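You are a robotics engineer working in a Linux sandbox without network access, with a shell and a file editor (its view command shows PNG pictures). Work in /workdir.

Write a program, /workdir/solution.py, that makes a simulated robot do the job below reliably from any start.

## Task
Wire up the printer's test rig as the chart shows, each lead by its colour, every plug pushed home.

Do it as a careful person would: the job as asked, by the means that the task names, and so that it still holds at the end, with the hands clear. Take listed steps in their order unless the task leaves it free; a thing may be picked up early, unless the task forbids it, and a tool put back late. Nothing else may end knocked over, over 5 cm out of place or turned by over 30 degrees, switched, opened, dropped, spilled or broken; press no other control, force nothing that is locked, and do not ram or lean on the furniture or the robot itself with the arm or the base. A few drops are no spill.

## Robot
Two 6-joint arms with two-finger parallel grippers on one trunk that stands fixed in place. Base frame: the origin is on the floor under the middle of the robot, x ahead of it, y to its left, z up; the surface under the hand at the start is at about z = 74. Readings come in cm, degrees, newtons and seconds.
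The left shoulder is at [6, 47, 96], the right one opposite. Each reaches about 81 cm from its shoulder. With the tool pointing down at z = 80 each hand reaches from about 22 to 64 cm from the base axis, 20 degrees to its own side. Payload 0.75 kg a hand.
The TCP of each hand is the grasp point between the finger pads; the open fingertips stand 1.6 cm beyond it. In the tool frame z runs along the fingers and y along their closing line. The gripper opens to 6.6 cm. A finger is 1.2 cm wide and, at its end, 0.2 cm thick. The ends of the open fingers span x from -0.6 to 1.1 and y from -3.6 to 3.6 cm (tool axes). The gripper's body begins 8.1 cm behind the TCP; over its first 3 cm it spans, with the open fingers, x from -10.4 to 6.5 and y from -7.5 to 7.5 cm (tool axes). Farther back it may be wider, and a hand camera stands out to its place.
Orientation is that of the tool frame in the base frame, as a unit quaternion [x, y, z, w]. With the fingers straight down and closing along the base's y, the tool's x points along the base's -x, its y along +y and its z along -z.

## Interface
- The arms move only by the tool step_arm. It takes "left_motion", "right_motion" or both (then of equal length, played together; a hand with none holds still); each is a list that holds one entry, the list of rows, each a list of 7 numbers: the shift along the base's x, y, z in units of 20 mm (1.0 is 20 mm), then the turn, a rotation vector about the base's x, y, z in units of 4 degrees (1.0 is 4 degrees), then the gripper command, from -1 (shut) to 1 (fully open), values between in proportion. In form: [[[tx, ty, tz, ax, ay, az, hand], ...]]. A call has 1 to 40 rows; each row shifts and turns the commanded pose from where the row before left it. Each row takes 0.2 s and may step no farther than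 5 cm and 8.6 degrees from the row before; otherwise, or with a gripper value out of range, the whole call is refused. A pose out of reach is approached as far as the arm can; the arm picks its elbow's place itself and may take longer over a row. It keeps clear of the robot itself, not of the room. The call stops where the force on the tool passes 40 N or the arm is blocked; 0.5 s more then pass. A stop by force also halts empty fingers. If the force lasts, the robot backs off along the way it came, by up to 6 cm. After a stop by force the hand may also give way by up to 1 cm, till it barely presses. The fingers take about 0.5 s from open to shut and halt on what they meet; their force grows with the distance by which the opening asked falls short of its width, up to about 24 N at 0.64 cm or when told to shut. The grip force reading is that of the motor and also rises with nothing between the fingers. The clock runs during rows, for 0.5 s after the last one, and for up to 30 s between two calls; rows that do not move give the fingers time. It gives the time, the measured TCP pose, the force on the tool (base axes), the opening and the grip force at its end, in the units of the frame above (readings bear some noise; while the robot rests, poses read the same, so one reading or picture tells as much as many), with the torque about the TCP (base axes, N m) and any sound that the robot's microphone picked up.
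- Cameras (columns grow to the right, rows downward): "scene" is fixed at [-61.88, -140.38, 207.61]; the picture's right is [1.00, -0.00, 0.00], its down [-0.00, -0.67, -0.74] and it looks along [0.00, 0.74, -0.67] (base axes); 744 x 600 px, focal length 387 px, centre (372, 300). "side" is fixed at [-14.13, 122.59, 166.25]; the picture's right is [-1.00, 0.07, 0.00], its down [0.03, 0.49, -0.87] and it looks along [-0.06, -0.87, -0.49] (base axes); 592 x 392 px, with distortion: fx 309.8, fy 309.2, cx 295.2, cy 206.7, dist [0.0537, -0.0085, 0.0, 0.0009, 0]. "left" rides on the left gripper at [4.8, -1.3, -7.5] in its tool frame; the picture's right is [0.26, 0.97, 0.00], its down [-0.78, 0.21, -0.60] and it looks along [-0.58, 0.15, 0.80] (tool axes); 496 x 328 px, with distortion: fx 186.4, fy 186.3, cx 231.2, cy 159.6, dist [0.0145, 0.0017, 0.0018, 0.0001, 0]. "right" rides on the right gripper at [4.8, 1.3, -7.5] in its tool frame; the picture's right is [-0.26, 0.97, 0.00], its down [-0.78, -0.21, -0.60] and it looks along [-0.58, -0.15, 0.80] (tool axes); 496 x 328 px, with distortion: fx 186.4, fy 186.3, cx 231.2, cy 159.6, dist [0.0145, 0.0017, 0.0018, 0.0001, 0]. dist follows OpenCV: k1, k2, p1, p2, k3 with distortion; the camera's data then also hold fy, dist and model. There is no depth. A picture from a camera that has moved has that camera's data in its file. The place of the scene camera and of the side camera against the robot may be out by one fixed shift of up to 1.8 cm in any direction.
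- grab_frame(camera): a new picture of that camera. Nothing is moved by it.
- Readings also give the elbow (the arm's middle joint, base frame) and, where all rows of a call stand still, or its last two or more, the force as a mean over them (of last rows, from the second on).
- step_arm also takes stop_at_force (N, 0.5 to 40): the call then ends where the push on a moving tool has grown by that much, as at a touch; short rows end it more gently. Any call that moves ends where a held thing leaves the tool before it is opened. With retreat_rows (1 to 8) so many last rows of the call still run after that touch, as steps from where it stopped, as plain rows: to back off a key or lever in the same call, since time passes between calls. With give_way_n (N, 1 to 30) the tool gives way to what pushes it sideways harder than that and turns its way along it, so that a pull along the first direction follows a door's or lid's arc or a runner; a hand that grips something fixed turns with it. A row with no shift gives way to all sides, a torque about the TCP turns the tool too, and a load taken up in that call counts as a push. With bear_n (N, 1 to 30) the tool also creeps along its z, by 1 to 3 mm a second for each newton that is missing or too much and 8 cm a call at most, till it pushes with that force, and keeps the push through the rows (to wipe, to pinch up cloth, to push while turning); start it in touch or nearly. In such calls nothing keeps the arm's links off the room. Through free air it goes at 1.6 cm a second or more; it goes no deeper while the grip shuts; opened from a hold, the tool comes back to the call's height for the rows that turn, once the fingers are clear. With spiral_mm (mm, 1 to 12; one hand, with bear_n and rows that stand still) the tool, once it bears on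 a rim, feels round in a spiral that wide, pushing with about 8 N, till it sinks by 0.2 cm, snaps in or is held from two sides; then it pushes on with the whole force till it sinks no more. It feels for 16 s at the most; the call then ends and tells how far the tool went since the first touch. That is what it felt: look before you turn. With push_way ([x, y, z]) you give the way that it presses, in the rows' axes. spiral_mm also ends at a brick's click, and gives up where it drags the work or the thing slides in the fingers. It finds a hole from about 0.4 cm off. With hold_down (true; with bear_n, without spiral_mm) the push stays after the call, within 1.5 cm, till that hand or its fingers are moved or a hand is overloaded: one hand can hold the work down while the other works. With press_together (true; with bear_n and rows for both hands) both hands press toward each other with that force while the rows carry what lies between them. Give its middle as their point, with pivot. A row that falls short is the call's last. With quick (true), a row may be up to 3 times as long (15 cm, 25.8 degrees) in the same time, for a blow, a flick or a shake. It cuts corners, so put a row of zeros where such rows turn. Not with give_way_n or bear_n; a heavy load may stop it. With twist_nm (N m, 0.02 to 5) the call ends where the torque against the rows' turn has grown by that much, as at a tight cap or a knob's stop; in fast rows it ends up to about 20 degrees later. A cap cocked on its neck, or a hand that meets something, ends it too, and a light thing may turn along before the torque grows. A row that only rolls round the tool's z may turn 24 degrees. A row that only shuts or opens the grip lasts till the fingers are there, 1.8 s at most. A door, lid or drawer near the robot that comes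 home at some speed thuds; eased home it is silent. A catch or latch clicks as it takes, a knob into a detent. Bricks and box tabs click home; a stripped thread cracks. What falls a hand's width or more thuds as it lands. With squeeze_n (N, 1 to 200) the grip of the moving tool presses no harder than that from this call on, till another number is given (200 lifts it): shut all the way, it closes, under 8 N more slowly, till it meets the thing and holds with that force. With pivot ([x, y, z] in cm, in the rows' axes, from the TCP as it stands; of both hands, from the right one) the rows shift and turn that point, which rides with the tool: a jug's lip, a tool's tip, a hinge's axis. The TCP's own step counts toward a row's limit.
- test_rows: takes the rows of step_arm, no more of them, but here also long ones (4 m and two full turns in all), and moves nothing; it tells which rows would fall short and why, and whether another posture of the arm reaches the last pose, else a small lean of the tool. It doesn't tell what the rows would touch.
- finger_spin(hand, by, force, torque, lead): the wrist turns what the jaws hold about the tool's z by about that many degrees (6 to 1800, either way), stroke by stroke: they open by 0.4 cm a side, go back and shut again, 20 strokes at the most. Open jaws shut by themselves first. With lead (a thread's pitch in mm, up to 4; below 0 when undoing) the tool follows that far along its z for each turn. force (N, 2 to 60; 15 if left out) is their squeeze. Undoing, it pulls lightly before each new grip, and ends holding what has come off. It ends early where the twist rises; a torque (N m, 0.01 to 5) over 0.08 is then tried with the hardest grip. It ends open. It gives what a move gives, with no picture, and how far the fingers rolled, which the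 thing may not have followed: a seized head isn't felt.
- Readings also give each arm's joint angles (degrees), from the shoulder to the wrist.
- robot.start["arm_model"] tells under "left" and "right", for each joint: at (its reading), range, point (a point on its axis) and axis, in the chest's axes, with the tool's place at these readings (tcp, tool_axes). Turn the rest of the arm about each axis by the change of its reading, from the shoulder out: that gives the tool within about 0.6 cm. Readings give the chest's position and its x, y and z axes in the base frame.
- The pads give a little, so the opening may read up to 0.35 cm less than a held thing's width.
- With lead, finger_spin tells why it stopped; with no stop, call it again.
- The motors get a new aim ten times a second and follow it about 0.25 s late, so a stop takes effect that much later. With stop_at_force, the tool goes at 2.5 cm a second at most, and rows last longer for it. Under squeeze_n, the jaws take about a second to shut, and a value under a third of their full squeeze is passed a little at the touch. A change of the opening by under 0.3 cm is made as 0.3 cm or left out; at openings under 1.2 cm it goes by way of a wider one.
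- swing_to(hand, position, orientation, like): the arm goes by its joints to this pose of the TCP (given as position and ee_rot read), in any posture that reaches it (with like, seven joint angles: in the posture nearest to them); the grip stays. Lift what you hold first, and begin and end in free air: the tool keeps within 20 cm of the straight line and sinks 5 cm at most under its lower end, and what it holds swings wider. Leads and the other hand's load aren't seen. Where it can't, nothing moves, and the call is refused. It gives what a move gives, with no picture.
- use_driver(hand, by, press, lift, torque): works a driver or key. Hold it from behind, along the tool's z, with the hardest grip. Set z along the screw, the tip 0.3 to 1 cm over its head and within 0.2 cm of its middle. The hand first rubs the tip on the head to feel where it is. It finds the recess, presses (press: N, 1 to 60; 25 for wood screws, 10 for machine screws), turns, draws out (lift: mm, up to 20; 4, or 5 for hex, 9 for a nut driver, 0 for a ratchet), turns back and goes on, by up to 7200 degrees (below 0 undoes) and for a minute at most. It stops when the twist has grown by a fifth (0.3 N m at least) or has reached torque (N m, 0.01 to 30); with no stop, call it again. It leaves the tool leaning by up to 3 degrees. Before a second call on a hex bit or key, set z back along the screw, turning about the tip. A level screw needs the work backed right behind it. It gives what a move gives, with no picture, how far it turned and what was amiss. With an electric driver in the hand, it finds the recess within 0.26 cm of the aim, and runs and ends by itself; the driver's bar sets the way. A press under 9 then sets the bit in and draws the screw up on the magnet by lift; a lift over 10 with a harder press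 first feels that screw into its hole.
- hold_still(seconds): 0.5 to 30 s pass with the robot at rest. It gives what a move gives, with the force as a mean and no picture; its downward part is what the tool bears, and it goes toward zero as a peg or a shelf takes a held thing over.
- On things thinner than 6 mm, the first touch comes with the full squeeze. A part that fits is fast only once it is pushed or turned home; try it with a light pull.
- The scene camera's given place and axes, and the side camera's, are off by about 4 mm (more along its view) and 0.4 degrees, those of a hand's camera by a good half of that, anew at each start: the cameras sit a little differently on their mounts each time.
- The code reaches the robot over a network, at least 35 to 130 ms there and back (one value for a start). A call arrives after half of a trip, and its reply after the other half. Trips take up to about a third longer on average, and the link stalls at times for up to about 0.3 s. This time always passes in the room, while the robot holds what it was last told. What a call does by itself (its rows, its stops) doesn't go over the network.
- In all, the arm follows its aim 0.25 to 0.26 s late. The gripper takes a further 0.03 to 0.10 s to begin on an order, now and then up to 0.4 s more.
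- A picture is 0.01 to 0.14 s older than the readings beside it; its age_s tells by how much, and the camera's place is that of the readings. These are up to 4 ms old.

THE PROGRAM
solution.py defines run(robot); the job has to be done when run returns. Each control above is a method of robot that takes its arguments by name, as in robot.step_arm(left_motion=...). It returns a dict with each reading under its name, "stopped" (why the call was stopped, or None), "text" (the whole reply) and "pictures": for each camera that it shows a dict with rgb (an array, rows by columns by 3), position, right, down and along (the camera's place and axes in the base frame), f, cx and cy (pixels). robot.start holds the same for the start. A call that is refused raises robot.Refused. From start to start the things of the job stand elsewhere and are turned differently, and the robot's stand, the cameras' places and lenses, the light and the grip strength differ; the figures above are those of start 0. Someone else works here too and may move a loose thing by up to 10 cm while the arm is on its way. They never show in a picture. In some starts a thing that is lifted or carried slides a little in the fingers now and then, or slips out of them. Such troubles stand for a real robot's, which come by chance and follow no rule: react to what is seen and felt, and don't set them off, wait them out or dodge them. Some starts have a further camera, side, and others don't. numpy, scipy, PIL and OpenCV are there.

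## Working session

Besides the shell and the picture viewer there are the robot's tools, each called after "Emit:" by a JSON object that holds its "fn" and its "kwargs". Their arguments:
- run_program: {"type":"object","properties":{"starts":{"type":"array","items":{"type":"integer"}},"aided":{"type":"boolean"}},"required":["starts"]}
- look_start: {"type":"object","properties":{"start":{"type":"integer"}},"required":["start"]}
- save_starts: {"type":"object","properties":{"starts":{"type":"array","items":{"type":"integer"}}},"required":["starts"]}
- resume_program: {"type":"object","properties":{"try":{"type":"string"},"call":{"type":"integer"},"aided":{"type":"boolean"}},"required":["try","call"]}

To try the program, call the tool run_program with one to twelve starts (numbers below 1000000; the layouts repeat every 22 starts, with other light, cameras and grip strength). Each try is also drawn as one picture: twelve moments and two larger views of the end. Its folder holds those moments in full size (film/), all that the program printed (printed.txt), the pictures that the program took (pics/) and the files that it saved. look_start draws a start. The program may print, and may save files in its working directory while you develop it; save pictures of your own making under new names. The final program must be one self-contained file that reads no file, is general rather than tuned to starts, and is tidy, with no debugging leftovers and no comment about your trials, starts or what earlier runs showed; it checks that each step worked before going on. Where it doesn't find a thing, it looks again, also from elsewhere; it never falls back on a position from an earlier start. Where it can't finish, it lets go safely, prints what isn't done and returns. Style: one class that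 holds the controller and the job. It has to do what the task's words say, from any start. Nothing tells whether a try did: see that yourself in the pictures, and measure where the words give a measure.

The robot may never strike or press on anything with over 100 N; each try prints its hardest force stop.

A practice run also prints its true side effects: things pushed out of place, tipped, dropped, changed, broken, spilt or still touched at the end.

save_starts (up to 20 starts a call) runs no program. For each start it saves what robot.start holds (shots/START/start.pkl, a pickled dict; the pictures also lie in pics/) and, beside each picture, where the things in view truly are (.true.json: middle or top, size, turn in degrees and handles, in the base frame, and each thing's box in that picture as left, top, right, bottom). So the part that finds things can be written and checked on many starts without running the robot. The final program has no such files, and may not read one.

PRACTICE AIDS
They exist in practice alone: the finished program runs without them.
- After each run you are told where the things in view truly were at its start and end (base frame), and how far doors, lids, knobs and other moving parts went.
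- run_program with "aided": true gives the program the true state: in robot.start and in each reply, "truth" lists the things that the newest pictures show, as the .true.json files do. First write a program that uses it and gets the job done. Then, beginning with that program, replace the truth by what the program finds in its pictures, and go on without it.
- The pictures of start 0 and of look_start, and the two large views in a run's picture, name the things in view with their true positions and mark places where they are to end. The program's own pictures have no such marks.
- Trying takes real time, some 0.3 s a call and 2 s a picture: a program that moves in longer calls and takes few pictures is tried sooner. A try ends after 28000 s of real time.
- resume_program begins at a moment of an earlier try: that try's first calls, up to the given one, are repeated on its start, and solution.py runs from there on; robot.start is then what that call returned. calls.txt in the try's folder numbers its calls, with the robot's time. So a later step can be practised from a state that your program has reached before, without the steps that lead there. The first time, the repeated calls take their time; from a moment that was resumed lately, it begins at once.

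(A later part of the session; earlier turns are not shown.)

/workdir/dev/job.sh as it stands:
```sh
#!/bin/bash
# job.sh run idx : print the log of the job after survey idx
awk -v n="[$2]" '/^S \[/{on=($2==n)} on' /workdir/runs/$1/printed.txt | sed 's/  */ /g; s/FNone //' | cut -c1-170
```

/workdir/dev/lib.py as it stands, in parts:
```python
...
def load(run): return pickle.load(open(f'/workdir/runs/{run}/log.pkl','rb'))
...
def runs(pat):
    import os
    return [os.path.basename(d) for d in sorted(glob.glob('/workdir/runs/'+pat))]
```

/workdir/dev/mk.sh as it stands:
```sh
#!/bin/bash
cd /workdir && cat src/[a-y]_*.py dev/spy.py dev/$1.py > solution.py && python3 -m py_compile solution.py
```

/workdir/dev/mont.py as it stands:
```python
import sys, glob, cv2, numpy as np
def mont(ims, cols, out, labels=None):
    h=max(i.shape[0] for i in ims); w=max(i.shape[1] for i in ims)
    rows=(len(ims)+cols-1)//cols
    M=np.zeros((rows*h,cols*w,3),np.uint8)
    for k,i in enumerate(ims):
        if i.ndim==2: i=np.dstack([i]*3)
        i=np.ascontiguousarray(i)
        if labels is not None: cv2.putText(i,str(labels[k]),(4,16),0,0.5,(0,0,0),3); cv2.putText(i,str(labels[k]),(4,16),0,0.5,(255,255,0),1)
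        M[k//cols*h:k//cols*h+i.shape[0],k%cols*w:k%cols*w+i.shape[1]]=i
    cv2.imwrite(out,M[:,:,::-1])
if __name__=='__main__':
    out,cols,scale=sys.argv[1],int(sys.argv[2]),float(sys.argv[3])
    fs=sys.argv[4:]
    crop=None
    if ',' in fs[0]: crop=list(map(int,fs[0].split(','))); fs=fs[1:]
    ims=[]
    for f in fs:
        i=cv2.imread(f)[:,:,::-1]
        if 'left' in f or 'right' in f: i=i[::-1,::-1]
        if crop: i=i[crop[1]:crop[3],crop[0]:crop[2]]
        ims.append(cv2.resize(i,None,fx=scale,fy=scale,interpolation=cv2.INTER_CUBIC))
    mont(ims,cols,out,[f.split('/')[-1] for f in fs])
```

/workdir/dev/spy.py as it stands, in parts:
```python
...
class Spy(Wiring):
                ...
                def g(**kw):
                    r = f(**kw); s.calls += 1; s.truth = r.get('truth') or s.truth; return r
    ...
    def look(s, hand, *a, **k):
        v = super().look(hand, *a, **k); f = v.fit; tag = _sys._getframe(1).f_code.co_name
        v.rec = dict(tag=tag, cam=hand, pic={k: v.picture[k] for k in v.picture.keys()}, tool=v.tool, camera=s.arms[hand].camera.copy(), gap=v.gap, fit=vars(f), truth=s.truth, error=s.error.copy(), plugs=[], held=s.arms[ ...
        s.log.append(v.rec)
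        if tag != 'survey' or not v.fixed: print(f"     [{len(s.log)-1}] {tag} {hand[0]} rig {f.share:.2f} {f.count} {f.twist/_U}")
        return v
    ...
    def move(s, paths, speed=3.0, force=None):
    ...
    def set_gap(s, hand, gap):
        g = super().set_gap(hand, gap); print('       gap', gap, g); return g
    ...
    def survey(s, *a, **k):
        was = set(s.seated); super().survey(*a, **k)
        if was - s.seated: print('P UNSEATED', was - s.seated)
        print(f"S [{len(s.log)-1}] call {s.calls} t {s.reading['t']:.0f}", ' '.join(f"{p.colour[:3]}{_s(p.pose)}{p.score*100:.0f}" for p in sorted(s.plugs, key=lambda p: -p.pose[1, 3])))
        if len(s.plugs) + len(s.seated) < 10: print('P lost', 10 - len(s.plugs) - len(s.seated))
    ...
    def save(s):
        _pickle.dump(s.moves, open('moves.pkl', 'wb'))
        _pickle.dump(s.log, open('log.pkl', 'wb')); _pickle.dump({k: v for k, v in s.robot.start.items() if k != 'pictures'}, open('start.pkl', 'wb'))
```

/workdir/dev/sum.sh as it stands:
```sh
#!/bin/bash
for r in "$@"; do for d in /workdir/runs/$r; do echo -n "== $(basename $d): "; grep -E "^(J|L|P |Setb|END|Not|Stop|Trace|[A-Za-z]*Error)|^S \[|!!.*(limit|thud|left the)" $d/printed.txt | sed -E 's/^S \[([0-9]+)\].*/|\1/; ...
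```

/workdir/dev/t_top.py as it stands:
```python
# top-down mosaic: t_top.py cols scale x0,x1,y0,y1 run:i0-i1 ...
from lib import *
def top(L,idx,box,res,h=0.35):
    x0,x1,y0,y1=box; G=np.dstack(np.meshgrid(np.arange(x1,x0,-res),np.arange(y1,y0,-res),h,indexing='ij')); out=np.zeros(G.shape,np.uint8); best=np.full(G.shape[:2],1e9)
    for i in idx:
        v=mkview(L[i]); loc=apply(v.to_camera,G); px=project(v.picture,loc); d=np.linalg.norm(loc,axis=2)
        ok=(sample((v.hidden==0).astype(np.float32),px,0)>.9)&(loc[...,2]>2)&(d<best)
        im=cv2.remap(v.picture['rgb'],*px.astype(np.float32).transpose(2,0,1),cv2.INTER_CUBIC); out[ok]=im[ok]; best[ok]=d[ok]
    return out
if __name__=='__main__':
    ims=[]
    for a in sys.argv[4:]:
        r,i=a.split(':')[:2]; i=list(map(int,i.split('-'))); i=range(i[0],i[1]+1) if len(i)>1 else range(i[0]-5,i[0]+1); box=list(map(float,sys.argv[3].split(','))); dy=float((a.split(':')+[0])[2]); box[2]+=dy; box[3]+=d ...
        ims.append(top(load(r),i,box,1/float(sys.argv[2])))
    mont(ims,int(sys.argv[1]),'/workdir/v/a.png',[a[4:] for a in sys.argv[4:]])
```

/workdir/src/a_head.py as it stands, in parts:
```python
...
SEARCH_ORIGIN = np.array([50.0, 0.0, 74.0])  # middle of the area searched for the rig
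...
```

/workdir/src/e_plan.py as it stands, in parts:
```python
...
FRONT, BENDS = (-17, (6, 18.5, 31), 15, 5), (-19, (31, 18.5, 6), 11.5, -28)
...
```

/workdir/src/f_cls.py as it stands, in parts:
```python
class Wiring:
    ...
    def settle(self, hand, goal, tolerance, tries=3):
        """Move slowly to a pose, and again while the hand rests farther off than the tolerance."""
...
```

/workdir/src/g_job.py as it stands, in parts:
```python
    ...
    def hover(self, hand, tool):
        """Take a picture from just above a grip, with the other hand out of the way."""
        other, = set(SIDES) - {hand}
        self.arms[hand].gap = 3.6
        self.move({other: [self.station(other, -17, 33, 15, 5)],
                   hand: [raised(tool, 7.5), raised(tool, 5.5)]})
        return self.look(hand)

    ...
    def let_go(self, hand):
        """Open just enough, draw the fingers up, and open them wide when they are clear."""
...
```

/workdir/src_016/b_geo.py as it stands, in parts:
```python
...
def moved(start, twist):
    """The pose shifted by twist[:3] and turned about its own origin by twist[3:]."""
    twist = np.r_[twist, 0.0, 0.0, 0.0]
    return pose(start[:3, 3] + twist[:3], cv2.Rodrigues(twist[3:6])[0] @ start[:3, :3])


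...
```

```bash
cd /workdir/dev; ./sum.sh '019*'
```

```text
== 019_start0: |15 X yel/gre9 gre/yel15 gre/yel28 gre/yel34 HOIST green r (-29,-5,109) lane (-7,-13,26) |28 X yel/gre2 yel/gre32 yel/gre37 |34 bla(-5,8,31)>POWER l25 IN13 |44 blu(-3,29,9)>X aside l25 lay(-6,21,-14) |52 bla(-6,14,19)>24VSUPPLY l25 IN13 |62 blu(-6,21,-18)>X l35 skew0.3 IN13 |72 blu(-4,31,57)>XMOTOR l25 len9 w0.24 drag(-6,25,38) |80 blu(-7,26,43)>XMOTOR l25 len3 h0.23 w0.32 drag(-6,23,25) |88 blu(-6,23,32)>XMOTOR l30 IN9 |98 gre(-11,-15,-23)>E aside r25 len4 h0.15 w0.32 drag(-16,-11,-7) |106 red(-6,-28,7)>HEAT r20 IN17 |116 yel(-8,-4,72)>FAN aside r25 len6 h0.70 w0.24 drag(-8,0,46) |124 red(-8,-23,-59)>HEATER r25 IN13 |134 yel(-7,0,57)>FAN r25 len4 w0.26 drag(-8,3,46) |142 gre(-9,-13,17)>EMOTOR r25 IN13 |152 gre(-18,-2,62)>E r20 len7 h0.86 w0.28 drag(-16,-5,37) |160 gre(-18,-3,78)>E r25 h0.32 drag(-14,-3,46) |168 gre(-14,-3,59)>E r40 skew0.3 miss9 miss9 ✗ green plug does not sit right in the fingers. lay(-6,-9,20) |181 gre(-6,-9,19)>E r40 IN13 |191 yel(-7,3,61)>FAN r25 IN17 |201 yel(-17,-1,70)>FANPORT r25 STOP40 STOP40 IN17(silent) UNSEATED {'FAN PORT'} |211 yel(-2,-9,-0)>FANPORT r25 h0.32 IN13 |219 END seated 10 failures {'E': 1} t 976.0 
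== 019_start12: |15 X red/gre30 gre/red19 bla/yel7 yel/bla12 yel/bla31 yel/bla34 HOIST yellow r (-25,6,-120) lane (-7,-8,9) |28 X red/gre30 gre/red19 yel/bla12 yel/bla17 |34 red(-8,-25,-27)>HEAT r25 IN17 |44 gre(-7,-20,-15)>EMOTOR aside r25 lay(-17,-32,-46) |52 red(-9,-29,-59)>HEATER r25 IN17 |62 yel(-16,-9,-13)>FAN r20 len4 h0.28 w0.29 drag(-16,-12,-16) |70 yel(-16,-10,-0)>FAN r20 len4 h0.69 w0.31 drag(-17,-7,7) |78 yel(-16,-7,3)>FAN r20 h0.12 IN17 |88 yel(-13,-7,46)>FANPORT r3 len11 h0.87 w0.27 drag(-10,-11,17) STOP53 STOP53 |96 yel(-15,-7,82)>FANPORT r30 w1.8 drag(-17,2,46) |104 yel(-15,-3,90)>FANPORT r30 h0.12 ✗ fingers came down on something. |112 yel(-15,-3,90)>FANPORT r15 h0.08 IN17 |122 gre(-7,-15,-4)>E r25 IN13 |132 gre(-16,-33,-95)>EMOTOR r25 IN13 |142 bla(-9,6,72)>24VSUPPLY r25 len5 h0.17 w0.31 drag(-6,9,46) |150 bla(-8,9,59)>24VSUPPLY r25 len4 h0.24 w0.31 drag(-6,12,46) |158 bla(-8,13,69)>24VSUPPLY l25 len4 h0.21 w0.31 drag(-11,13,46) |166 bla(-12,14,71)>24VSUPPLY l25 len4 h0.19 w0.32 drag(-10,16,46) |174 bla(-9,14,11)>POWER l25 len3 h0.28 w0.34 drag(-8,11,10) |182 bla(-9,13,43)>24VSUPPLY l25 h0.08 ✗ fingers came down on something. |190 blu(-5,17,4)>X l25 IN13 |200 blu(-5,22,30)>XMOTOR l25 IN13 |210 bla(-8,11,5)>POWER l25 len3 h0.07 w0.32 drag(-6,8,-3) |218 bla(-6,9,24)>24VSUPPLY l15 h0.11 ✗ fingers came down on something. |226 bla(-6,9,26)>24VSUPPLY l25 h0.14 ✗ fingers came down on something. |234 lost 1 |252 bla(-7,9,28)>24VSUPPLY l20 skew0.3 h0.11 IN13 |262 bla(-6,10,-74)>POWER l25 IN17 |274 END seated 10 failures {'FAN PORT': 2, '24 V SUPPLY': 3} t 1091.9 
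== 019_start13: |15 X yel/gre27 yel/gre32 bla/gre16 gre/bla27 HOIST green r (-28,0,113) lane (-7,-9,9) |28 X red/gre19 red/gre26 bla/yel4 bla/yel10 gre/bla16 |34 red(-7,-27,-23)>HEAT r25 STOP40 IN17 |44 red(-9,-30,-65)>HEATER r25 IN17 |54 gre(-8,-14,-0)>EMOTOR r25 len2 h1.09 w0.17 drag(-10,-11,8) |62 gre(-9,-11,14)>EMOTOR r25 IN17 |74 yel(-6,-0,13)>FAN aside r25 lay(-8,-11,-18) |82 gre(-13,-4,91)>E r40 IN9 |92 blu(-6,26,-10)>X l20 IN13 |102 yel(-8,4,21)>FANPORT aside r30 ✗ fingers came down on something. |110 yel(-8,4,22)>FANPORT aside r35 lay(-14,12,42) |118 blu(-5,29,54)>XMOTOR l25 IN17 |128 bla(-21,7,84)>24VSUPPLY l25 len2 h0.24 w0.2 drag(-17,19,46) |136 bla(-19,9,131)>24VSUPPLY r25 len5 h0.45 w0.17 drag(-14,4,25) |144 bla(-21,9,72)>24VSUPPLY l25 IN17 |154 bla(-6,16,102)>POWER l25 len4 h0.26 ✗ fingers missed the black plug. |162 bla(-6,16,97)>POWER l30 len4 h0.44 ✗ fingers missed the black plug. |170 bla(-7,17,99)>POWER l15 len4 h0.66 ✗ fingers missed the black plug. |178 bla(-7,17,95)>POWER l20 len3 h0.49 w0.09 drag(-6,12,46) |186 bla(-6,13,64)>POWER l35 ✗ black plug does not sit right in the fingers. lay(-16,20,46) |195 bla(-1,28,0)>24VSUPPLY aside ✗ black plug cannot be got at. |201 bla(-16,18,81)>POWER l25 w1.1 ROLL |209 bla(-18,17,49)>POWER l25 w1.1 ROLL UNSEATED {'E'} |217 lost 1 bla(-19,17,42)>POWER l25 w1.07 ROLL |225 yel(-3,-1,-44)>FAN aside l30 h0.09 lay(-11,-11,-46) |233 gre(-7,-5,-38)>E l25 len9 h0.91 w0.17 drag(-6,-2,-33) UNSEATED {'E MOTOR'} |241 gre(-3,-14,-31)>EMOTOR r25 len2 h0.43 w0.2 drag(-6,-15,-33) |249 gre(-6,-15,-40)>EMOTOR r25 len2 h1.07 w0.17 drag(-6,-18,-35) |257 gre(-7,-16,-46)>EMOTOR r25 len2 h1.24 w0.17 drag(-8,-19,-42) |265 yel(-11,-11,-93)>FAN aside l40 h0.18 drag(-8,-10,-46) |273 gre(-7,-14,-36)>EMOTOR r15 len6 h1.38 w0.29 drag(-8,-17,-33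) |281 gre(-9,-15,-45)>EMOTOR r25 len2 h1.18 w0.23 drag(-11,-14,-36) |289 gre(-11,-14,-35)>EMOTOR r25 len2 h1.06 w0.12 drag(-10,-17,-30) |297 gre(-10,-16,-52)>EMOTOR r25 len2 h0.82 w0.14 drag(-11,-13,-37) |305 Not done: the green lead is not plugged into E. Not done: the green lead is not plugged into E MOTOR. Not done: the yellow lead is not plugged into FAN PORT. Not done: the yellow lead is not plugged into FAN. Not done: the black lead is not plugged into POWER. END seated 5 failures {'FAN PORT': 1, 'POWER': 0, '24 V SUPPLY': 1} t 1274.3 
== 019_start15: |15 X bla/yel18 yel/bla29 HOIST black l (-28,16,-127) lane (-8,16,-9) |28 X bla/yel23 blu/bla11 blu/bla23 yel/blu27 bla/blu27 |34 gre(-9,-7,-26)>E l25 IN13 |44 red(-4,-19,-12)>HEAT aside r25 lay(-17,0,46) |52 gre(-10,-12,-41)>EMOTOR r25 IN13 |62 red(-5,-24,-12)>HEATER r25 IN17 |72 red(-15,-6,67)>HEAT r25 len2 h0.15 w0.18 drag(-11,-6,41) |80 red(-11,-6,45)>HEAT l25 skew-0.3 IN13 |90 blu(-10,29,19)>XMOTOR aside l25 lay(-8,33,22) |98 bla(-7,22,9)>24VSUPPLY l20 len6 h0.49 w0.3 drag(-11,27,20) |106 blu(-11,27,21)>X aside l25 len3 h0.47 w0.25 drag(-10,21,1) |114 bla(-9,20,-20)>24VSUPPLY l15 len3 h0.29 w0.36 drag(-8,17,-22) |122 bla(-8,16,-30)>24VSUPPLY l20 IN17 |132 bla(-11,12,-106)>POWER l25 h0.12 IN17 |142 yel(-13,4,-66)>FAN l25 lay(-12,-16,-46) |150 yel(-5,5,17)>FANPORT l25 lay(-16,8,39) |158 yel(-15,8,40)>FANPORT r40 IN13 |168 yel(-12,-18,-45)>FAN r25 len2 h0.26 w0.13 drag(-8,-18,-28) |176 yel(-8,-18,-34)>FAN r15 IN13 |186 blu(-9,20,8)>X l25 IN13 |196 blu(-9,32,60)>XMOTOR l30 IN13 |206 END seated 10 failures {} t 888.8 
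== 019_start16: |15 X bla/yel21 |21 blu(-2,21,4)>X l25 IN17 |31 blu(-3,25,34)>XMOTOR l25 IN17 |41 bla(-12,4,-3)>24VSUPPLY l25 IN17 |51 bla(-13,0,-60)>POWER l25 h0.09 IN13 |61 gre(-11,-12,30)>EMOTOR r25 IN17 |71 yel(-5,-0,-23)>FANPORT aside r40 skew0.3 h0.11 lay(-16,12,34) |79 gre(-12,-6,49)>E r25 lay(-17,6,46) |87 gre(-17,6,76)>E r40 IN13 |97 yel(-7,-5,-10)>FAN r15 IN13 |107 red(-12,-23,15)>HEATER r20 IN17 |117 red(-12,-16,53)>HEAT r20 len3 h1.21 w0.23 drag(-11,-19,33) |125 red(-10,-16,49)>HEAT r15 len5 h0.37 w0.28 drag(-6,-19,25) |133 red(-6,-18,24)>HEAT r25 IN17 |143 yel(-14,4,94)>FANPORT r25 len3 h0.28 w0.2 drag(-10,1,46) |151 yel(-10,0,73)>FANPORT r25 IN17 |161 END seated 10 failures {} t 791.7 
== 019_start2: |15 X yel/gre8 gre/yel17 HOIST green r (-28,-6,-124) lane (-10,-12,9) ✗ fingers came down on something. |28 X yel/gre8 gre/yel17 HOIST green r (-29,-6,-112) lane (-10,-12,9) ✗ fingers came down on something. |41 X yel/gre8 gre/yel17 HOIST green r (-29,-7,-102) lane (-10,-12,9) ✗ fingers came down on something. |54 X yel/gre8 gre/yel17 HOIST green r (-29,-7,-105) lane (-10,-11,9) ✗ fingers came down on something. |67 X yel/gre8 gre/yel17 |73 gre(-11,-14,-18)>EMOTOR r25 IN13 |83 yel(-7,-3,29)>FAN aside r25 lay(-6,-12,-1) |91 gre(-7,-5,32)>E l25 IN13 |101 red(-7,-22,-30)>HEAT r25 IN13 |111 red(-9,-26,-53)>HEATER r25 IN13 |121 yel(-6,-12,-2)>FAN r25 IN13 |131 yel(-8,-7,49)>FANPORT r25 len4 h0.57 w0.27 drag(-6,-10,28) |139 yel(-7,-10,32)>FANPORT r25 IN17 |149 bla(-9,11,-10)>POWER l20 IN13 |159 blu(-7,26,15)>X aside l25 lay(-6,22,0) |167 bla(-6,17,22)>24VSUPPLY l20 IN17 |177 blu(-6,21,-1)>X l20 IN17 |187 blu(-7,31,51)>XMOTOR l25 IN13 |197 END seated 10 failures {} t 804.3 
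== 019_start28: |15 X bla/yel17 |21 gre(-3,-4,17)>EMOTOR r25 IN13 |31 gre(-4,1,30)>E r40 IN13 |41 red(-12,-21,-38)>HEAT r25 IN17 |51 red(-15,-25,-67)>HEATER r25 IN13 |61 bla(-13,13,-36)>24VSUPPLY l20 IN17 |71 bla(-16,9,-69)>POWER l20 IN13 |81 yel(-11,2,-27)>FAN l25 lay(-17,-7,-46) |89 yel(-17,-7,-54)>FAN r25 IN17 |99 yel(-10,-10,57)>FANPORT r25 IN13 |109 blu(-16,20,-26)>X l20 IN13 |119 blu(-13,26,52)>XMOTOR l20 IN13 |129 END seated 10 failures {} t 594.5 
== 019_start3: |15 X yel/gre10 yel/gre32 yel/gre35 |21 gre(-13,-6,2)>EMOTOR r25 IN13 |31 gre(-12,1,45)>E l25 IN13 |41 red(-13,-24,23)>HEAT r20 lay(-17,-3,46) |49 red(-17,-3,51)>HEAT l25 IN13 |59 red(-10,-26,-59)>HEATER r25 IN17 |69 yel(-6,1,35)>FAN l-10 lay(-11,1,36) |77 yel(-11,2,45)>FAN r30 miss9 IN17 |89 yel(-9,3,78)>FANPORT r40 IN17 |99 bla(-4,12,-6)>POWER l25 IN13 |109 blu(-11,26,-3)>XMOTOR aside l15 lay(-10,30,8) |117 bla(-3,17,2)>24VSUPPLY l20 IN13 |127 blu(-11,21,-6)>X l15 IN13 |137 blu(-8,30,54)>XMOTOR l15 IN13 |147 END seated 10 failures {} t 680.3 
== 019_start30: |15 X gre/yel15 gre/yel30 |21 gre(-8,-12,-6)>EMOTOR r25 IN13 |31 yel(-4,1,37)>FAN aside r30 lay(-6,-11,-6) |39 gre(-6,-6,22)>E r40 IN13 |49 red(-7,-21,16)>HEAT r25 IN13 |59 red(-5,-25,-40)>HEATER r25 IN13 |69 yel(-6,-11,-21)>FAN r25 IN17 |79 yel(-10,-1,69)>FANPORT r20 IN13 |89 blu(-10,22,-24)>X l15 IN13 |99 blu(-7,26,47)>XMOTOR l25 IN13 |109 bla(-15,10,10)>24VSUPPLY l25 IN9 |119 bla(-9,2,-63)>POWER l25 IN13 |129 END seated 10 failures {} t 601.9 
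== 019_start36: |15 X yel/bla9 |21 gre(-11,-14,-7)>EMOTOR r25 IN13 |31 yel(-6,0,-7)>FAN aside l25 lay(-16,-16,-46) |39 gre(-8,-7,31)>E l25 IN17 |49 yel(-6,5,8)>FANPORT l25 IN13 |59 red(-4,-30,-9)>HEATER aside r25 lay(-6,-33,-14) |67 yel(-14,-15,-56)>FAN l20 len10 h0.40 w0.13 drag(-17,-16,-46) |75 yel(-15,-14,-49)>FAN l20 len7 h0.49 w0.1 drag(-16,-17,-42) |83 yel(-14,-15,-50)>FAN l20 len8 h0.43 w0.1 drag(-17,-16,-45) |91 yel(-15,-14,-50)>FAN l20 len9 h0.54 w0.13 drag(-14,-18,-42) |99 gre(-1,-16,0)>EMOTOR aside ✗ green plug cannot be got at. |105 yel(-12,-15,-37)>FAN l25 len4 h0.99 w0.33 drag(-12,-18,-34) |113 yel(-13,-16,-43)>FAN l25 len4 h0.77 w0.33 drag(-14,-19,-41) |121 yel(-13,-16,-46)>FAN l20 len11 h0.32 w0.2 drag(-16,-18,-43) |129 yel(-13,-15,-44)>FAN l20 len11 h0.80 w0.2 drag(-16,-18,-40) |137 yel(-13,-15,-40)>FAN l25 len4 h0.91 w0.43 drag(-14,-18,-36) |145 gre(-1,-16,0)>EMOTOR aside ✗ green plug cannot be got at. |151 yel(-14,-16,-43)>FAN r25 len5 h0.65 w0.26 drag(-16,-19,-43) ✗ a lead is caught. |159 yel(-13,-16,-34)>FAN l25 len9 h0.86 w0.17 drag(-16,-20,-35) |167 yel(-14,-15,-31)>FAN r15 len4 h0.77 w0.3 drag(-16,-18,-31) UNSEATED {'E'} |175 gre(-3,-4,28)>E l25 skew-0.3 IN13 |185 blu(-8,19,28)>X l25 IN9 |195 blu(-10,23,48)>XMOTOR l25 IN13 |205 yel(-14,-17,-43)>FAN l20 len10 h0.57 w0.17 drag(-17,-20,-43) |213 gre(-1,-16,0)>EMOTOR aside ✗ green plug cannot be got at. |219 yel(-13,-15,-17)>FAN l20 len9 h0.44 w0.17 drag(-14,-19,-26) |227 yel(-12,-15,-6)>FAN r25 len5 h0.43 w0.26 drag(-11,-12,2) |235 yel(-11,-12,5)>FAN r25 IN13 |245 red(-4,-25,-6)>HEAT r25 lay(-17,-4,46) |253 red(-5,-33,-42)>HEATER r25 len3 w0.3 drag(-8,-32,-35) |261 red(-14,-4,71)>HEAT l20 IN17 |271 red(-8,-32,-60)>HEATER r30 IN17 |281 bla(-14,4,4)>24VSUPPLY l20 IN13 |291 Not done: the black lead is not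 plugged into POWER. END seated 9 failures {'FAN': 0, 'E MOTOR': 3} t 1179.3 
== 019_start40: |15 X yel/bla19 |21 red(-3,-26,9)>HEAT r25 IN13 |31 red(-4,-28,-47)>HEATER r25 IN17 |41 yel(-6,-1,22)>FAN r25 IN17 |51 yel(-12,0,74)>FANPORT r25 h0.09 IN17 |61 gre(-4,-14,9)>E r35 IN13 |71 gre(-2,-19,11)>EMOTOR r25 IN17 |81 blu(-4,26,13)>XMOTOR aside l25 lay(-8,33,32) UNSEATED {'FAN PORT'} |89 yel(-2,-8,-1)>FANPORT r25 h0.36 miss25 IN13 |99 bla(-5,10,32)>24VSUPPLY l25 miss9 miss9 IN13 |115 bla(-3,9,-36)>POWER l25 IN13 |125 blu(-3,21,9)>X l35 IN13 |135 blu(-8,33,60)>XMOTOR l40 IN13 |145 END seated 10 failures {} t 701.2 
== 019_start7: |15 X bla/yel16 yel/bla30 HOIST black l (-22,1,110) lane (-7,18,0) |28 X |34 gre(-14,-15,23)>EMOTOR r25 IN13 |44 yel(-7,-4,-7)>FAN aside l25 lay(-16,-17,-46) |52 gre(-14,-6,62)>E l25 IN17 |62 red(-5,-25,10)>HEAT r25 lay(-17,-4,46) |70 red(-4,-29,-26)>HEATER r25 miss9 IN13 |82 red(-17,-3,75)>HEAT l25 IN13 |92 bla(-8,15,3)>POWER l25 IN13 |102 blu(-10,28,-17)>X aside l15 lay(-10,17,-33) |110 bla(-8,23,30)>24VSUPPLY l20 IN17 |120 blu(-10,17,-40)>X l15 IN13 |130 blu(-8,31,58)>XMOTOR l15 IN17 |140 yel(-7,1,4)>FANPORT l25 IN13 |150 yel(-13,-13,-50)>FAN l25 len5 h0.51 w0.21 drag(-10,-10,-24) |158 yel(-8,-15,-35)>FAN l25 len4 h0.38 ✗ fingers came down on something. |166 yel(-8,-15,-37)>FAN l25 len4 h0.49 w0.27 drag(-6,-12,-18) |174 yel(-5,-13,-21)>FAN r35 skew0.3 LEFT ✗ a move was stopped |182 gre(-1,-16,0)>EMOTOR aside ✗ green plug cannot be got at. |188 yel(-6,-15,-29)>FAN l25 len5 h0.52 w0.24 drag(-6,-12,-15) |196 yel(-5,-14,-20)>FAN r30 IN13 |206 END seated 10 failures {'FAN': 0, 'E MOTOR': 1} t 876.6 
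```

```bash
cd /workdir; cp -r src src_019; cd dev; python3 t_top.py 3 10 -32,0,-24,24 019_start0:17-28:-8 019_start12:17-28:-5 019_start13:17-28:-7 019_start15:17-28:14 019_start7:17-28:8 019_start36:129:-10
```

```text
(no output)
```

View /workdir/v/a.png

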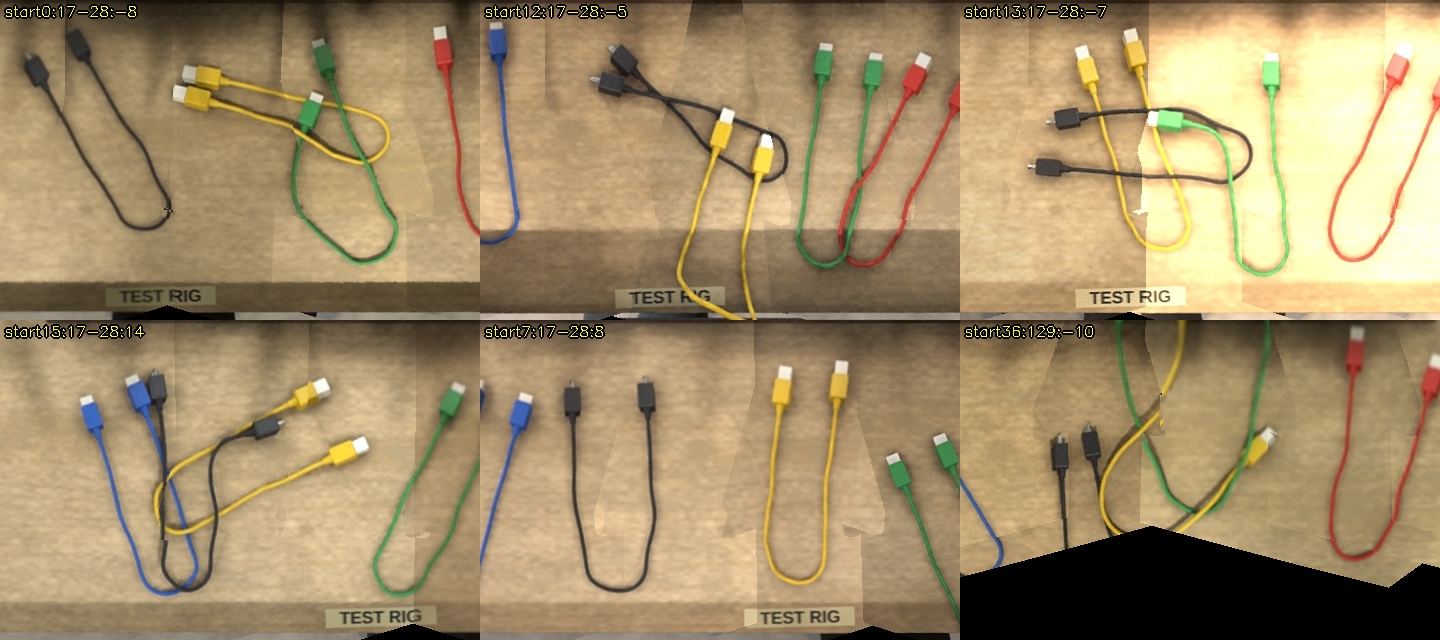

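```bash
cd /workdir/dev; ./job.sh 019_start2 15 | head -7 | cut -c1-150; cat > e12.py <<'E'
class Ex(Spy):
    def lift_out(s, g):
        hand=g.hand; s.hover(hand,g.tool); s.arms[hand].gap=2.4; s.settle(hand,moved(g.tool,(0,0,1.5)),(.25,.25,.3)); s.move({hand:[moved(g.tool,(0,0,-.45))]},1.0,0.0); s.set_gap(hand,0.)
        B={u for l,u,_ in s.underpasses if l==g.colour}; O=SEARCH_ORIGIN-s.error[:3]
        for t in g.up+g.down:
            s.move({hand:[t]},1.0); s.look(hand); s.robot.grab_frame(camera='scene')
            print('T',t[:3,3].round().astype(int),*[f"{x['name'][:3]}{(np.array(x['centre'])-O).round(1)}" for x in s.truth if x['name'] in [b+' lead' for b in B]],'|',*[(np.array(x['centre'])-O).round().astype(int) for x in s.truth if x['name']==g.colour+' plug'])
        s.let_go(hand); s.survey(BENDS); raise KeyError
def run(robot):
    w = Ex(robot)
    try: w.run()
    except KeyError: pass
    finally: w.save(); print(' ' * 2500)
E
./mk.sh e12
```

```text
S [15] call 33 t 28 blu(-8,31,16)88 blu(-7,26,16)88 bla(-8,16,-10)87 bla(-9,11,-9)88 yel(-9,1,19)92 yel(-7,-3,20)92 gre(-9,-9,-15)90 gre(-11,-14,-18)9
P X yel/gre8 gre/yel17
P HOIST green r (-28,-6,-124) lane (-10,-12,9)
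 !! ["right hand out of reach, approached as far as the arm can: row 9 (row 9: the arm would meet the robot's body; short by 2.7 cm and 1.0 degrees)"]
 [16] hover r rig 0.91 74 [-0.04 -0.02 -0. 0.09 -0. 0.03]
 !! ["right hand out of reach, approached as far as the arm can: row 2 (row 2: the arm would meet the robot's body; short by 0.5 cm and 0.0 degrees)"]
 settle err [1.51 2.19 4.67] [ 0.7 -0.1 -0.6] f [0.8, 1.8, 1.7] g 2.39 
```

Emit:
{"fn": "run_program", "kwargs": {"starts": [0,13,15], "aided": true}}

```text
start 0: the program ran to its end; ended at 80 s after 89 calls; force stops 0; side effects: none; picture: runs/020_start0/film.png
truly, at the start (base frame, cm): black lead middle [37.4, 6.6, 74.3]; black plug middle [46.2, 14.7, 74.6], turned -59.0 degrees; black plug middle [48.7, 10.4, 74.6], turned -59.0 degrees; blue lead middle [38.7, 31.0, 74.3]; blue plug middle [49.7, 35.7, 74.6], turned -79.0 degrees; blue plug middle [50.6, 30.8, 74.6], turned -79.0 degrees; green lead middle [31.6, -5.3, 74.4]; green plug middle [42.9, -8.9, 74.6], turned -121.0 degrees; green plug middle [40.3, -13.4, 74.6], turned -121.0 degrees; red lead middle [36.8, -30.5, 74.3]; red plug middle [48.1, -26.2, 74.6], turned -81.0 degrees; red plug middle [48.8, -31.1, 74.6], turned -81.0 degrees; yellow lead middle [34.6, -7.1, 74.4]; yellow plug middle [43.2, 1.2, 74.6], turned -60.0 degrees; yellow plug middle [46.0, -3.0, 74.6], turned -58.0 degrees; thumb nut middle [41.5, 47.0, 74.5], turned -90.0 degrees
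truly, at the end (base frame, cm): black lead middle [37.4, 6.6, 74.3]; black plug middle [46.2, 14.7, 74.6], turned -59.0 degrees; black plug middle [48.7, 10.4, 74.6], turned -59.0 degrees; blue lead middle [38.7, 31.0, 74.3]; blue plug middle [49.7, 35.7, 74.6], turned -79.0 degrees; blue plug middle [50.6, 30.8, 74.6], turned -79.0 degrees; green lead middle [36.3, -18.4, 74.4]; green plug middle [46.6, -14.9, 74.6], turned -69.0 degrees; green plug middle [48.5, -18.1, 74.6], turned -83.0 degrees; red lead middle [36.8, -30.5, 74.3]; red plug middle [48.1, -26.2, 74.6], turned -81.0 degrees; red plug middle [48.8, -31.1, 74.6], turned -81.0 degrees; yellow lead middle [45.0, -14.2, 74.8]; yellow plug middle [44.5, -2.7, 74.6], turned -170.0 degrees; yellow plug middle [46.9, -2.8, 74.7], turned 163.0 degrees; thumb nut middle [41.5, 47.0, 74.5], turned -90.0 degrees

start 13: the program ran to its end; ended at 86 s after 89 calls; force stops 0; side effects: none; picture: runs/020_start13/film.png
truly, at the start (base frame, cm): black lead middle [27.1, 7.8, 74.4]; black plug middle [38.0, 13.4, 74.6], turned -74.0 degrees; black plug middle [38.7, 8.3, 74.6], turned -72.0 degrees; blue lead middle [36.5, 32.6, 74.3]; blue plug middle [48.4, 33.1, 74.6], turned -100.0 degrees; blue plug middle [47.6, 28.1, 74.6], turned -100.0 degrees; green lead middle [32.3, 0.0, 74.5]; green plug middle [43.2, -5.3, 74.6], turned -129.0 degrees; green plug middle [39.8, -9.1, 74.6], turned -126.0 degrees; red lead middle [34.7, -22.6, 74.3]; red plug middle [46.5, -25.0, 74.6], turned -114.0 degrees; red plug middle [44.5, -29.6, 74.6], turned -114.0 degrees; yellow lead middle [35.9, 0.2, 74.4]; yellow plug middle [46.2, 6.4, 74.6], turned -72.0 degrees; yellow plug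 middle [47.9, 1.8, 74.6], turned -70.0 degrees; star nut middle [45.5, -46.5, 74.6], turned -70.0 degrees
truly, at the end (base frame, cm): black lead middle [30.5, 1.6, 74.4]; black plug middle [36.7, 12.5, 74.6], turned -39.0 degrees; black plug middle [40.7, 7.3, 74.6], turned -47.0 degrees; blue lead middle [36.5, 32.6, 74.3]; blue plug middle [48.4, 33.1, 74.6], turned -100.0 degrees; blue plug middle [47.6, 28.1, 74.6], turned -100.0 degrees; green lead middle [34.4, -11.1, 74.3]; green plug middle [45.4, -10.3, 74.6], turned -100.0 degrees; green plug middle [46.4, -14.2, 74.6], turned -96.0 degrees; red lead middle [34.7, -22.6, 74.3]; red plug middle [46.5, -25.0, 74.6], turned -114.0 degrees; red plug middle [44.5, -29.6, 74.6], turned -114.0 degrees; yellow lead middle [35.7, 0.7, 74.3]; yellow plug middle [46.2, 6.4, 74.6], turned -73.0 degrees; yellow plug middle [47.8, 1.8, 74.6], turned -74.0 degrees; thumb nut middle [41.5, 47.0, 74.5], turned -90.0 degrees

start 15: the program ran to its end; ended at 81 s after 89 calls; force stops 0; side effects: none; picture: runs/020_start15/film.png
truly, at the start (base frame, cm): black lead middle [32.6, 22.3, 74.4]; black plug middle [43.9, 26.2, 74.6], turned -81.0 degrees; black plug middle [44.5, 21.2, 74.6], turned -84.0 degrees; blue lead middle [34.1, 29.5, 74.3]; blue plug middle [44.0, 36.1, 74.6], turned -68.0 degrees; blue plug middle [45.8, 31.4, 74.6], turned -68.0 degrees; green lead middle [33.3, 2.5, 74.3]; green plug middle [44.9, -0.3, 74.6], turned -116.0 degrees; green plug middle [42.7, -4.8, 74.6], turned -116.0 degrees; red lead middle [38.1, -11.8, 74.3]; red plug middle [50.1, -12.5, 74.6], turned -105.0 degrees; red plug middle [48.8, -17.3, 74.6], turned -105.0 degrees; yellow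 lead middle [31.6, 16.5, 74.4]; yellow plug middle [44.0, 13.3, 74.6], turned -111.0 degrees; yellow plug middle [40.3, 9.4, 74.6], turned -110.0 degrees; star nut middle [45.5, -41.5, 74.6], turned -70.0 degrees
truly, at the end (base frame, cm): black lead middle [32.6, 25.8, 74.7]; black plug middle [45.8, 28.4, 74.7], turned -86.0 degrees; black plug middle [41.6, 24.7, 74.8], turned -58.0 degrees; blue lead middle [33.5, 30.0, 74.3]; blue plug middle [43.4, 35.8, 74.6], turned -74.0 degrees; blue plug middle [45.7, 31.4, 74.6], turned -68.0 degrees; green lead middle [33.3, 2.5, 74.3]; green plug middle [44.9, -0.3, 74.6], turned -116.0 degrees; green plug middle [42.7, -4.8, 74.6], turned -116.0 degrees; red lead middle [38.1, -11.8, 74.3]; red plug middle [50.1, -12.5, 74.6], turned -105.0 degrees; red plug middle [48.8, -17.3, 74.6], turned -105.0 degrees; yellow lead middle [39.4, 22.6, 74.4]; yellow plug middle [45.8, 13.0, 74.6], turned -169.0 degrees; yellow plug middle [40.2, 9.8, 74.6], turned -162.0 degrees; thumb nut middle [41.5, 52.0, 74.5], turned -90.0 degrees
```

```bash
cd /workdir/dev; for s in 0 13 15; do grep -E "^(T |P H)" ../runs/020_start$s/printed.txt | sed 's/  */ /g; s/\[ /[/g' | head -9; done; python3 - <<'E'
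from lib import *
ims=[];N=[]
for r in runs('020*'):
    L=load(r)
    for i in range(18,23): ims.append(cv2.resize(np.ascontiguousarray(L[i]['pic']['rgb'][::-1,::-1][90:,70:430]),None,fx=.8,fy=.8,interpolation=cv2.INTER_AREA)); N.append(f'{r[9:]}:{i-16}')
mont(ims,5,'/workdir/v/a.png',N)
E
```

```text
P HOIST green r (-29,-5,109) lane (-7,-13,26)
T [-29 -5 7] yel[-18.6 -9.2 0.4] | [-11 -11 1] [-13 -16 1]
T [-29 -5 13] yel[-19.4 -7.6 1. ] | [-14 -9 1]
T [-26 -7 20] yel[-18.6 -8.8 2.2] | [-16 -9 1] [-22 -13 2]
T [-21 -10 27] yel[-17.5 -9.8 4.4] | [-19 -11 4] [-21 -13 7]
T [-10 -17 26] yel[-9.5 -15. 3.7] | [-10 -17 3] [-10 -19 6]
T [-7 -15 21] yel[-7.7 -15.9 0.4] | [-8 -18 1] [-5 -19 2]
T [-11 -18 18] yel[-7.7 -15.9 0.4] | [-8 -18 1] [-4 -19 2]
T [-16 -20 15] yel[-7.7 -15.9 0.4] | [-9 -17 2]
P HOIST green r (-28,1,106) lane (-8,-9,9)
T [-28 1 7] bla[-26.6 6. 1.3] yel[-17.3 -1.6 1.2] | [-11 -6 1] [-15 -11 1]
T [-28 1 13] bla[-26.7 5. 3. ] yel[-17.6 -1.4 0.4] | [-14 -4 1] [-18 -9 1]
T [-25 -1 20] bla[-23.6 0.5 3. ] yel[-17.6 -1.4 0.4] | [-16 -4 1] [-23 -7 2]
T [-21 -5 27] bla[-22.8 -0.4 0.5] yel[-17.6 -1.3 0.4] | [-23 -3 4] [-20 -10 9]
T [-11 -12 26] bla[-22.8 -0.4 0.5] yel[-17.6 -1.3 0.4] | [-14 -11 3] [-8 -14 8]
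T [-7 -12 21] bla[-22.8 -0.4 0.5] yel[-17.6 -1.3 0.4] | [-13 -13 2] [-4 -15 2]
T [-12 -12 18] bla[-22.8 -0.4 0.5] yel[-17.6 -1.3 0.4] | [-13 -13 1] [-4 -15 2]
T [-17 -13 15] bla[-22.8 -0.4 0.5] yel[-17.6 -1.3 0.4] | [-9 -11 1] [-4 -15 2]
P HOIST black l (-28,16,-122) lane (-8,16,-9)
T [-28 16 7] yel[-21.7 9.7 0.6] | [-10 19 1] [-11 14 1]
T [-29 16 13] yel[-21.6 10.2 0.9] | [-14 19 1] [-15 13 1]
T [-25 17 20] yel[-20.4 11.8 1.3] | [-19 19 2] [-17 13 1]
T [-19 17 27] yel[-20.9 11.5 3.3] | [-18 21 8] [-21 14 5]
T [-12 19 26] yel[-16.5 14.8 2.6] | [-10 22 7] [-16 17 4]
T [-8 18 21] yel[-14.7 15.4 0.3] | [-5 21 2] [-14 18 1]
T [-13 19 18] yel[-14.7 15.4 0.3] | [-5 21 2] [-14 17 1]
T [-18 20 15] yel[-14.7 15.4 0.3] | [-4 21 1] [-14 17 1]
```

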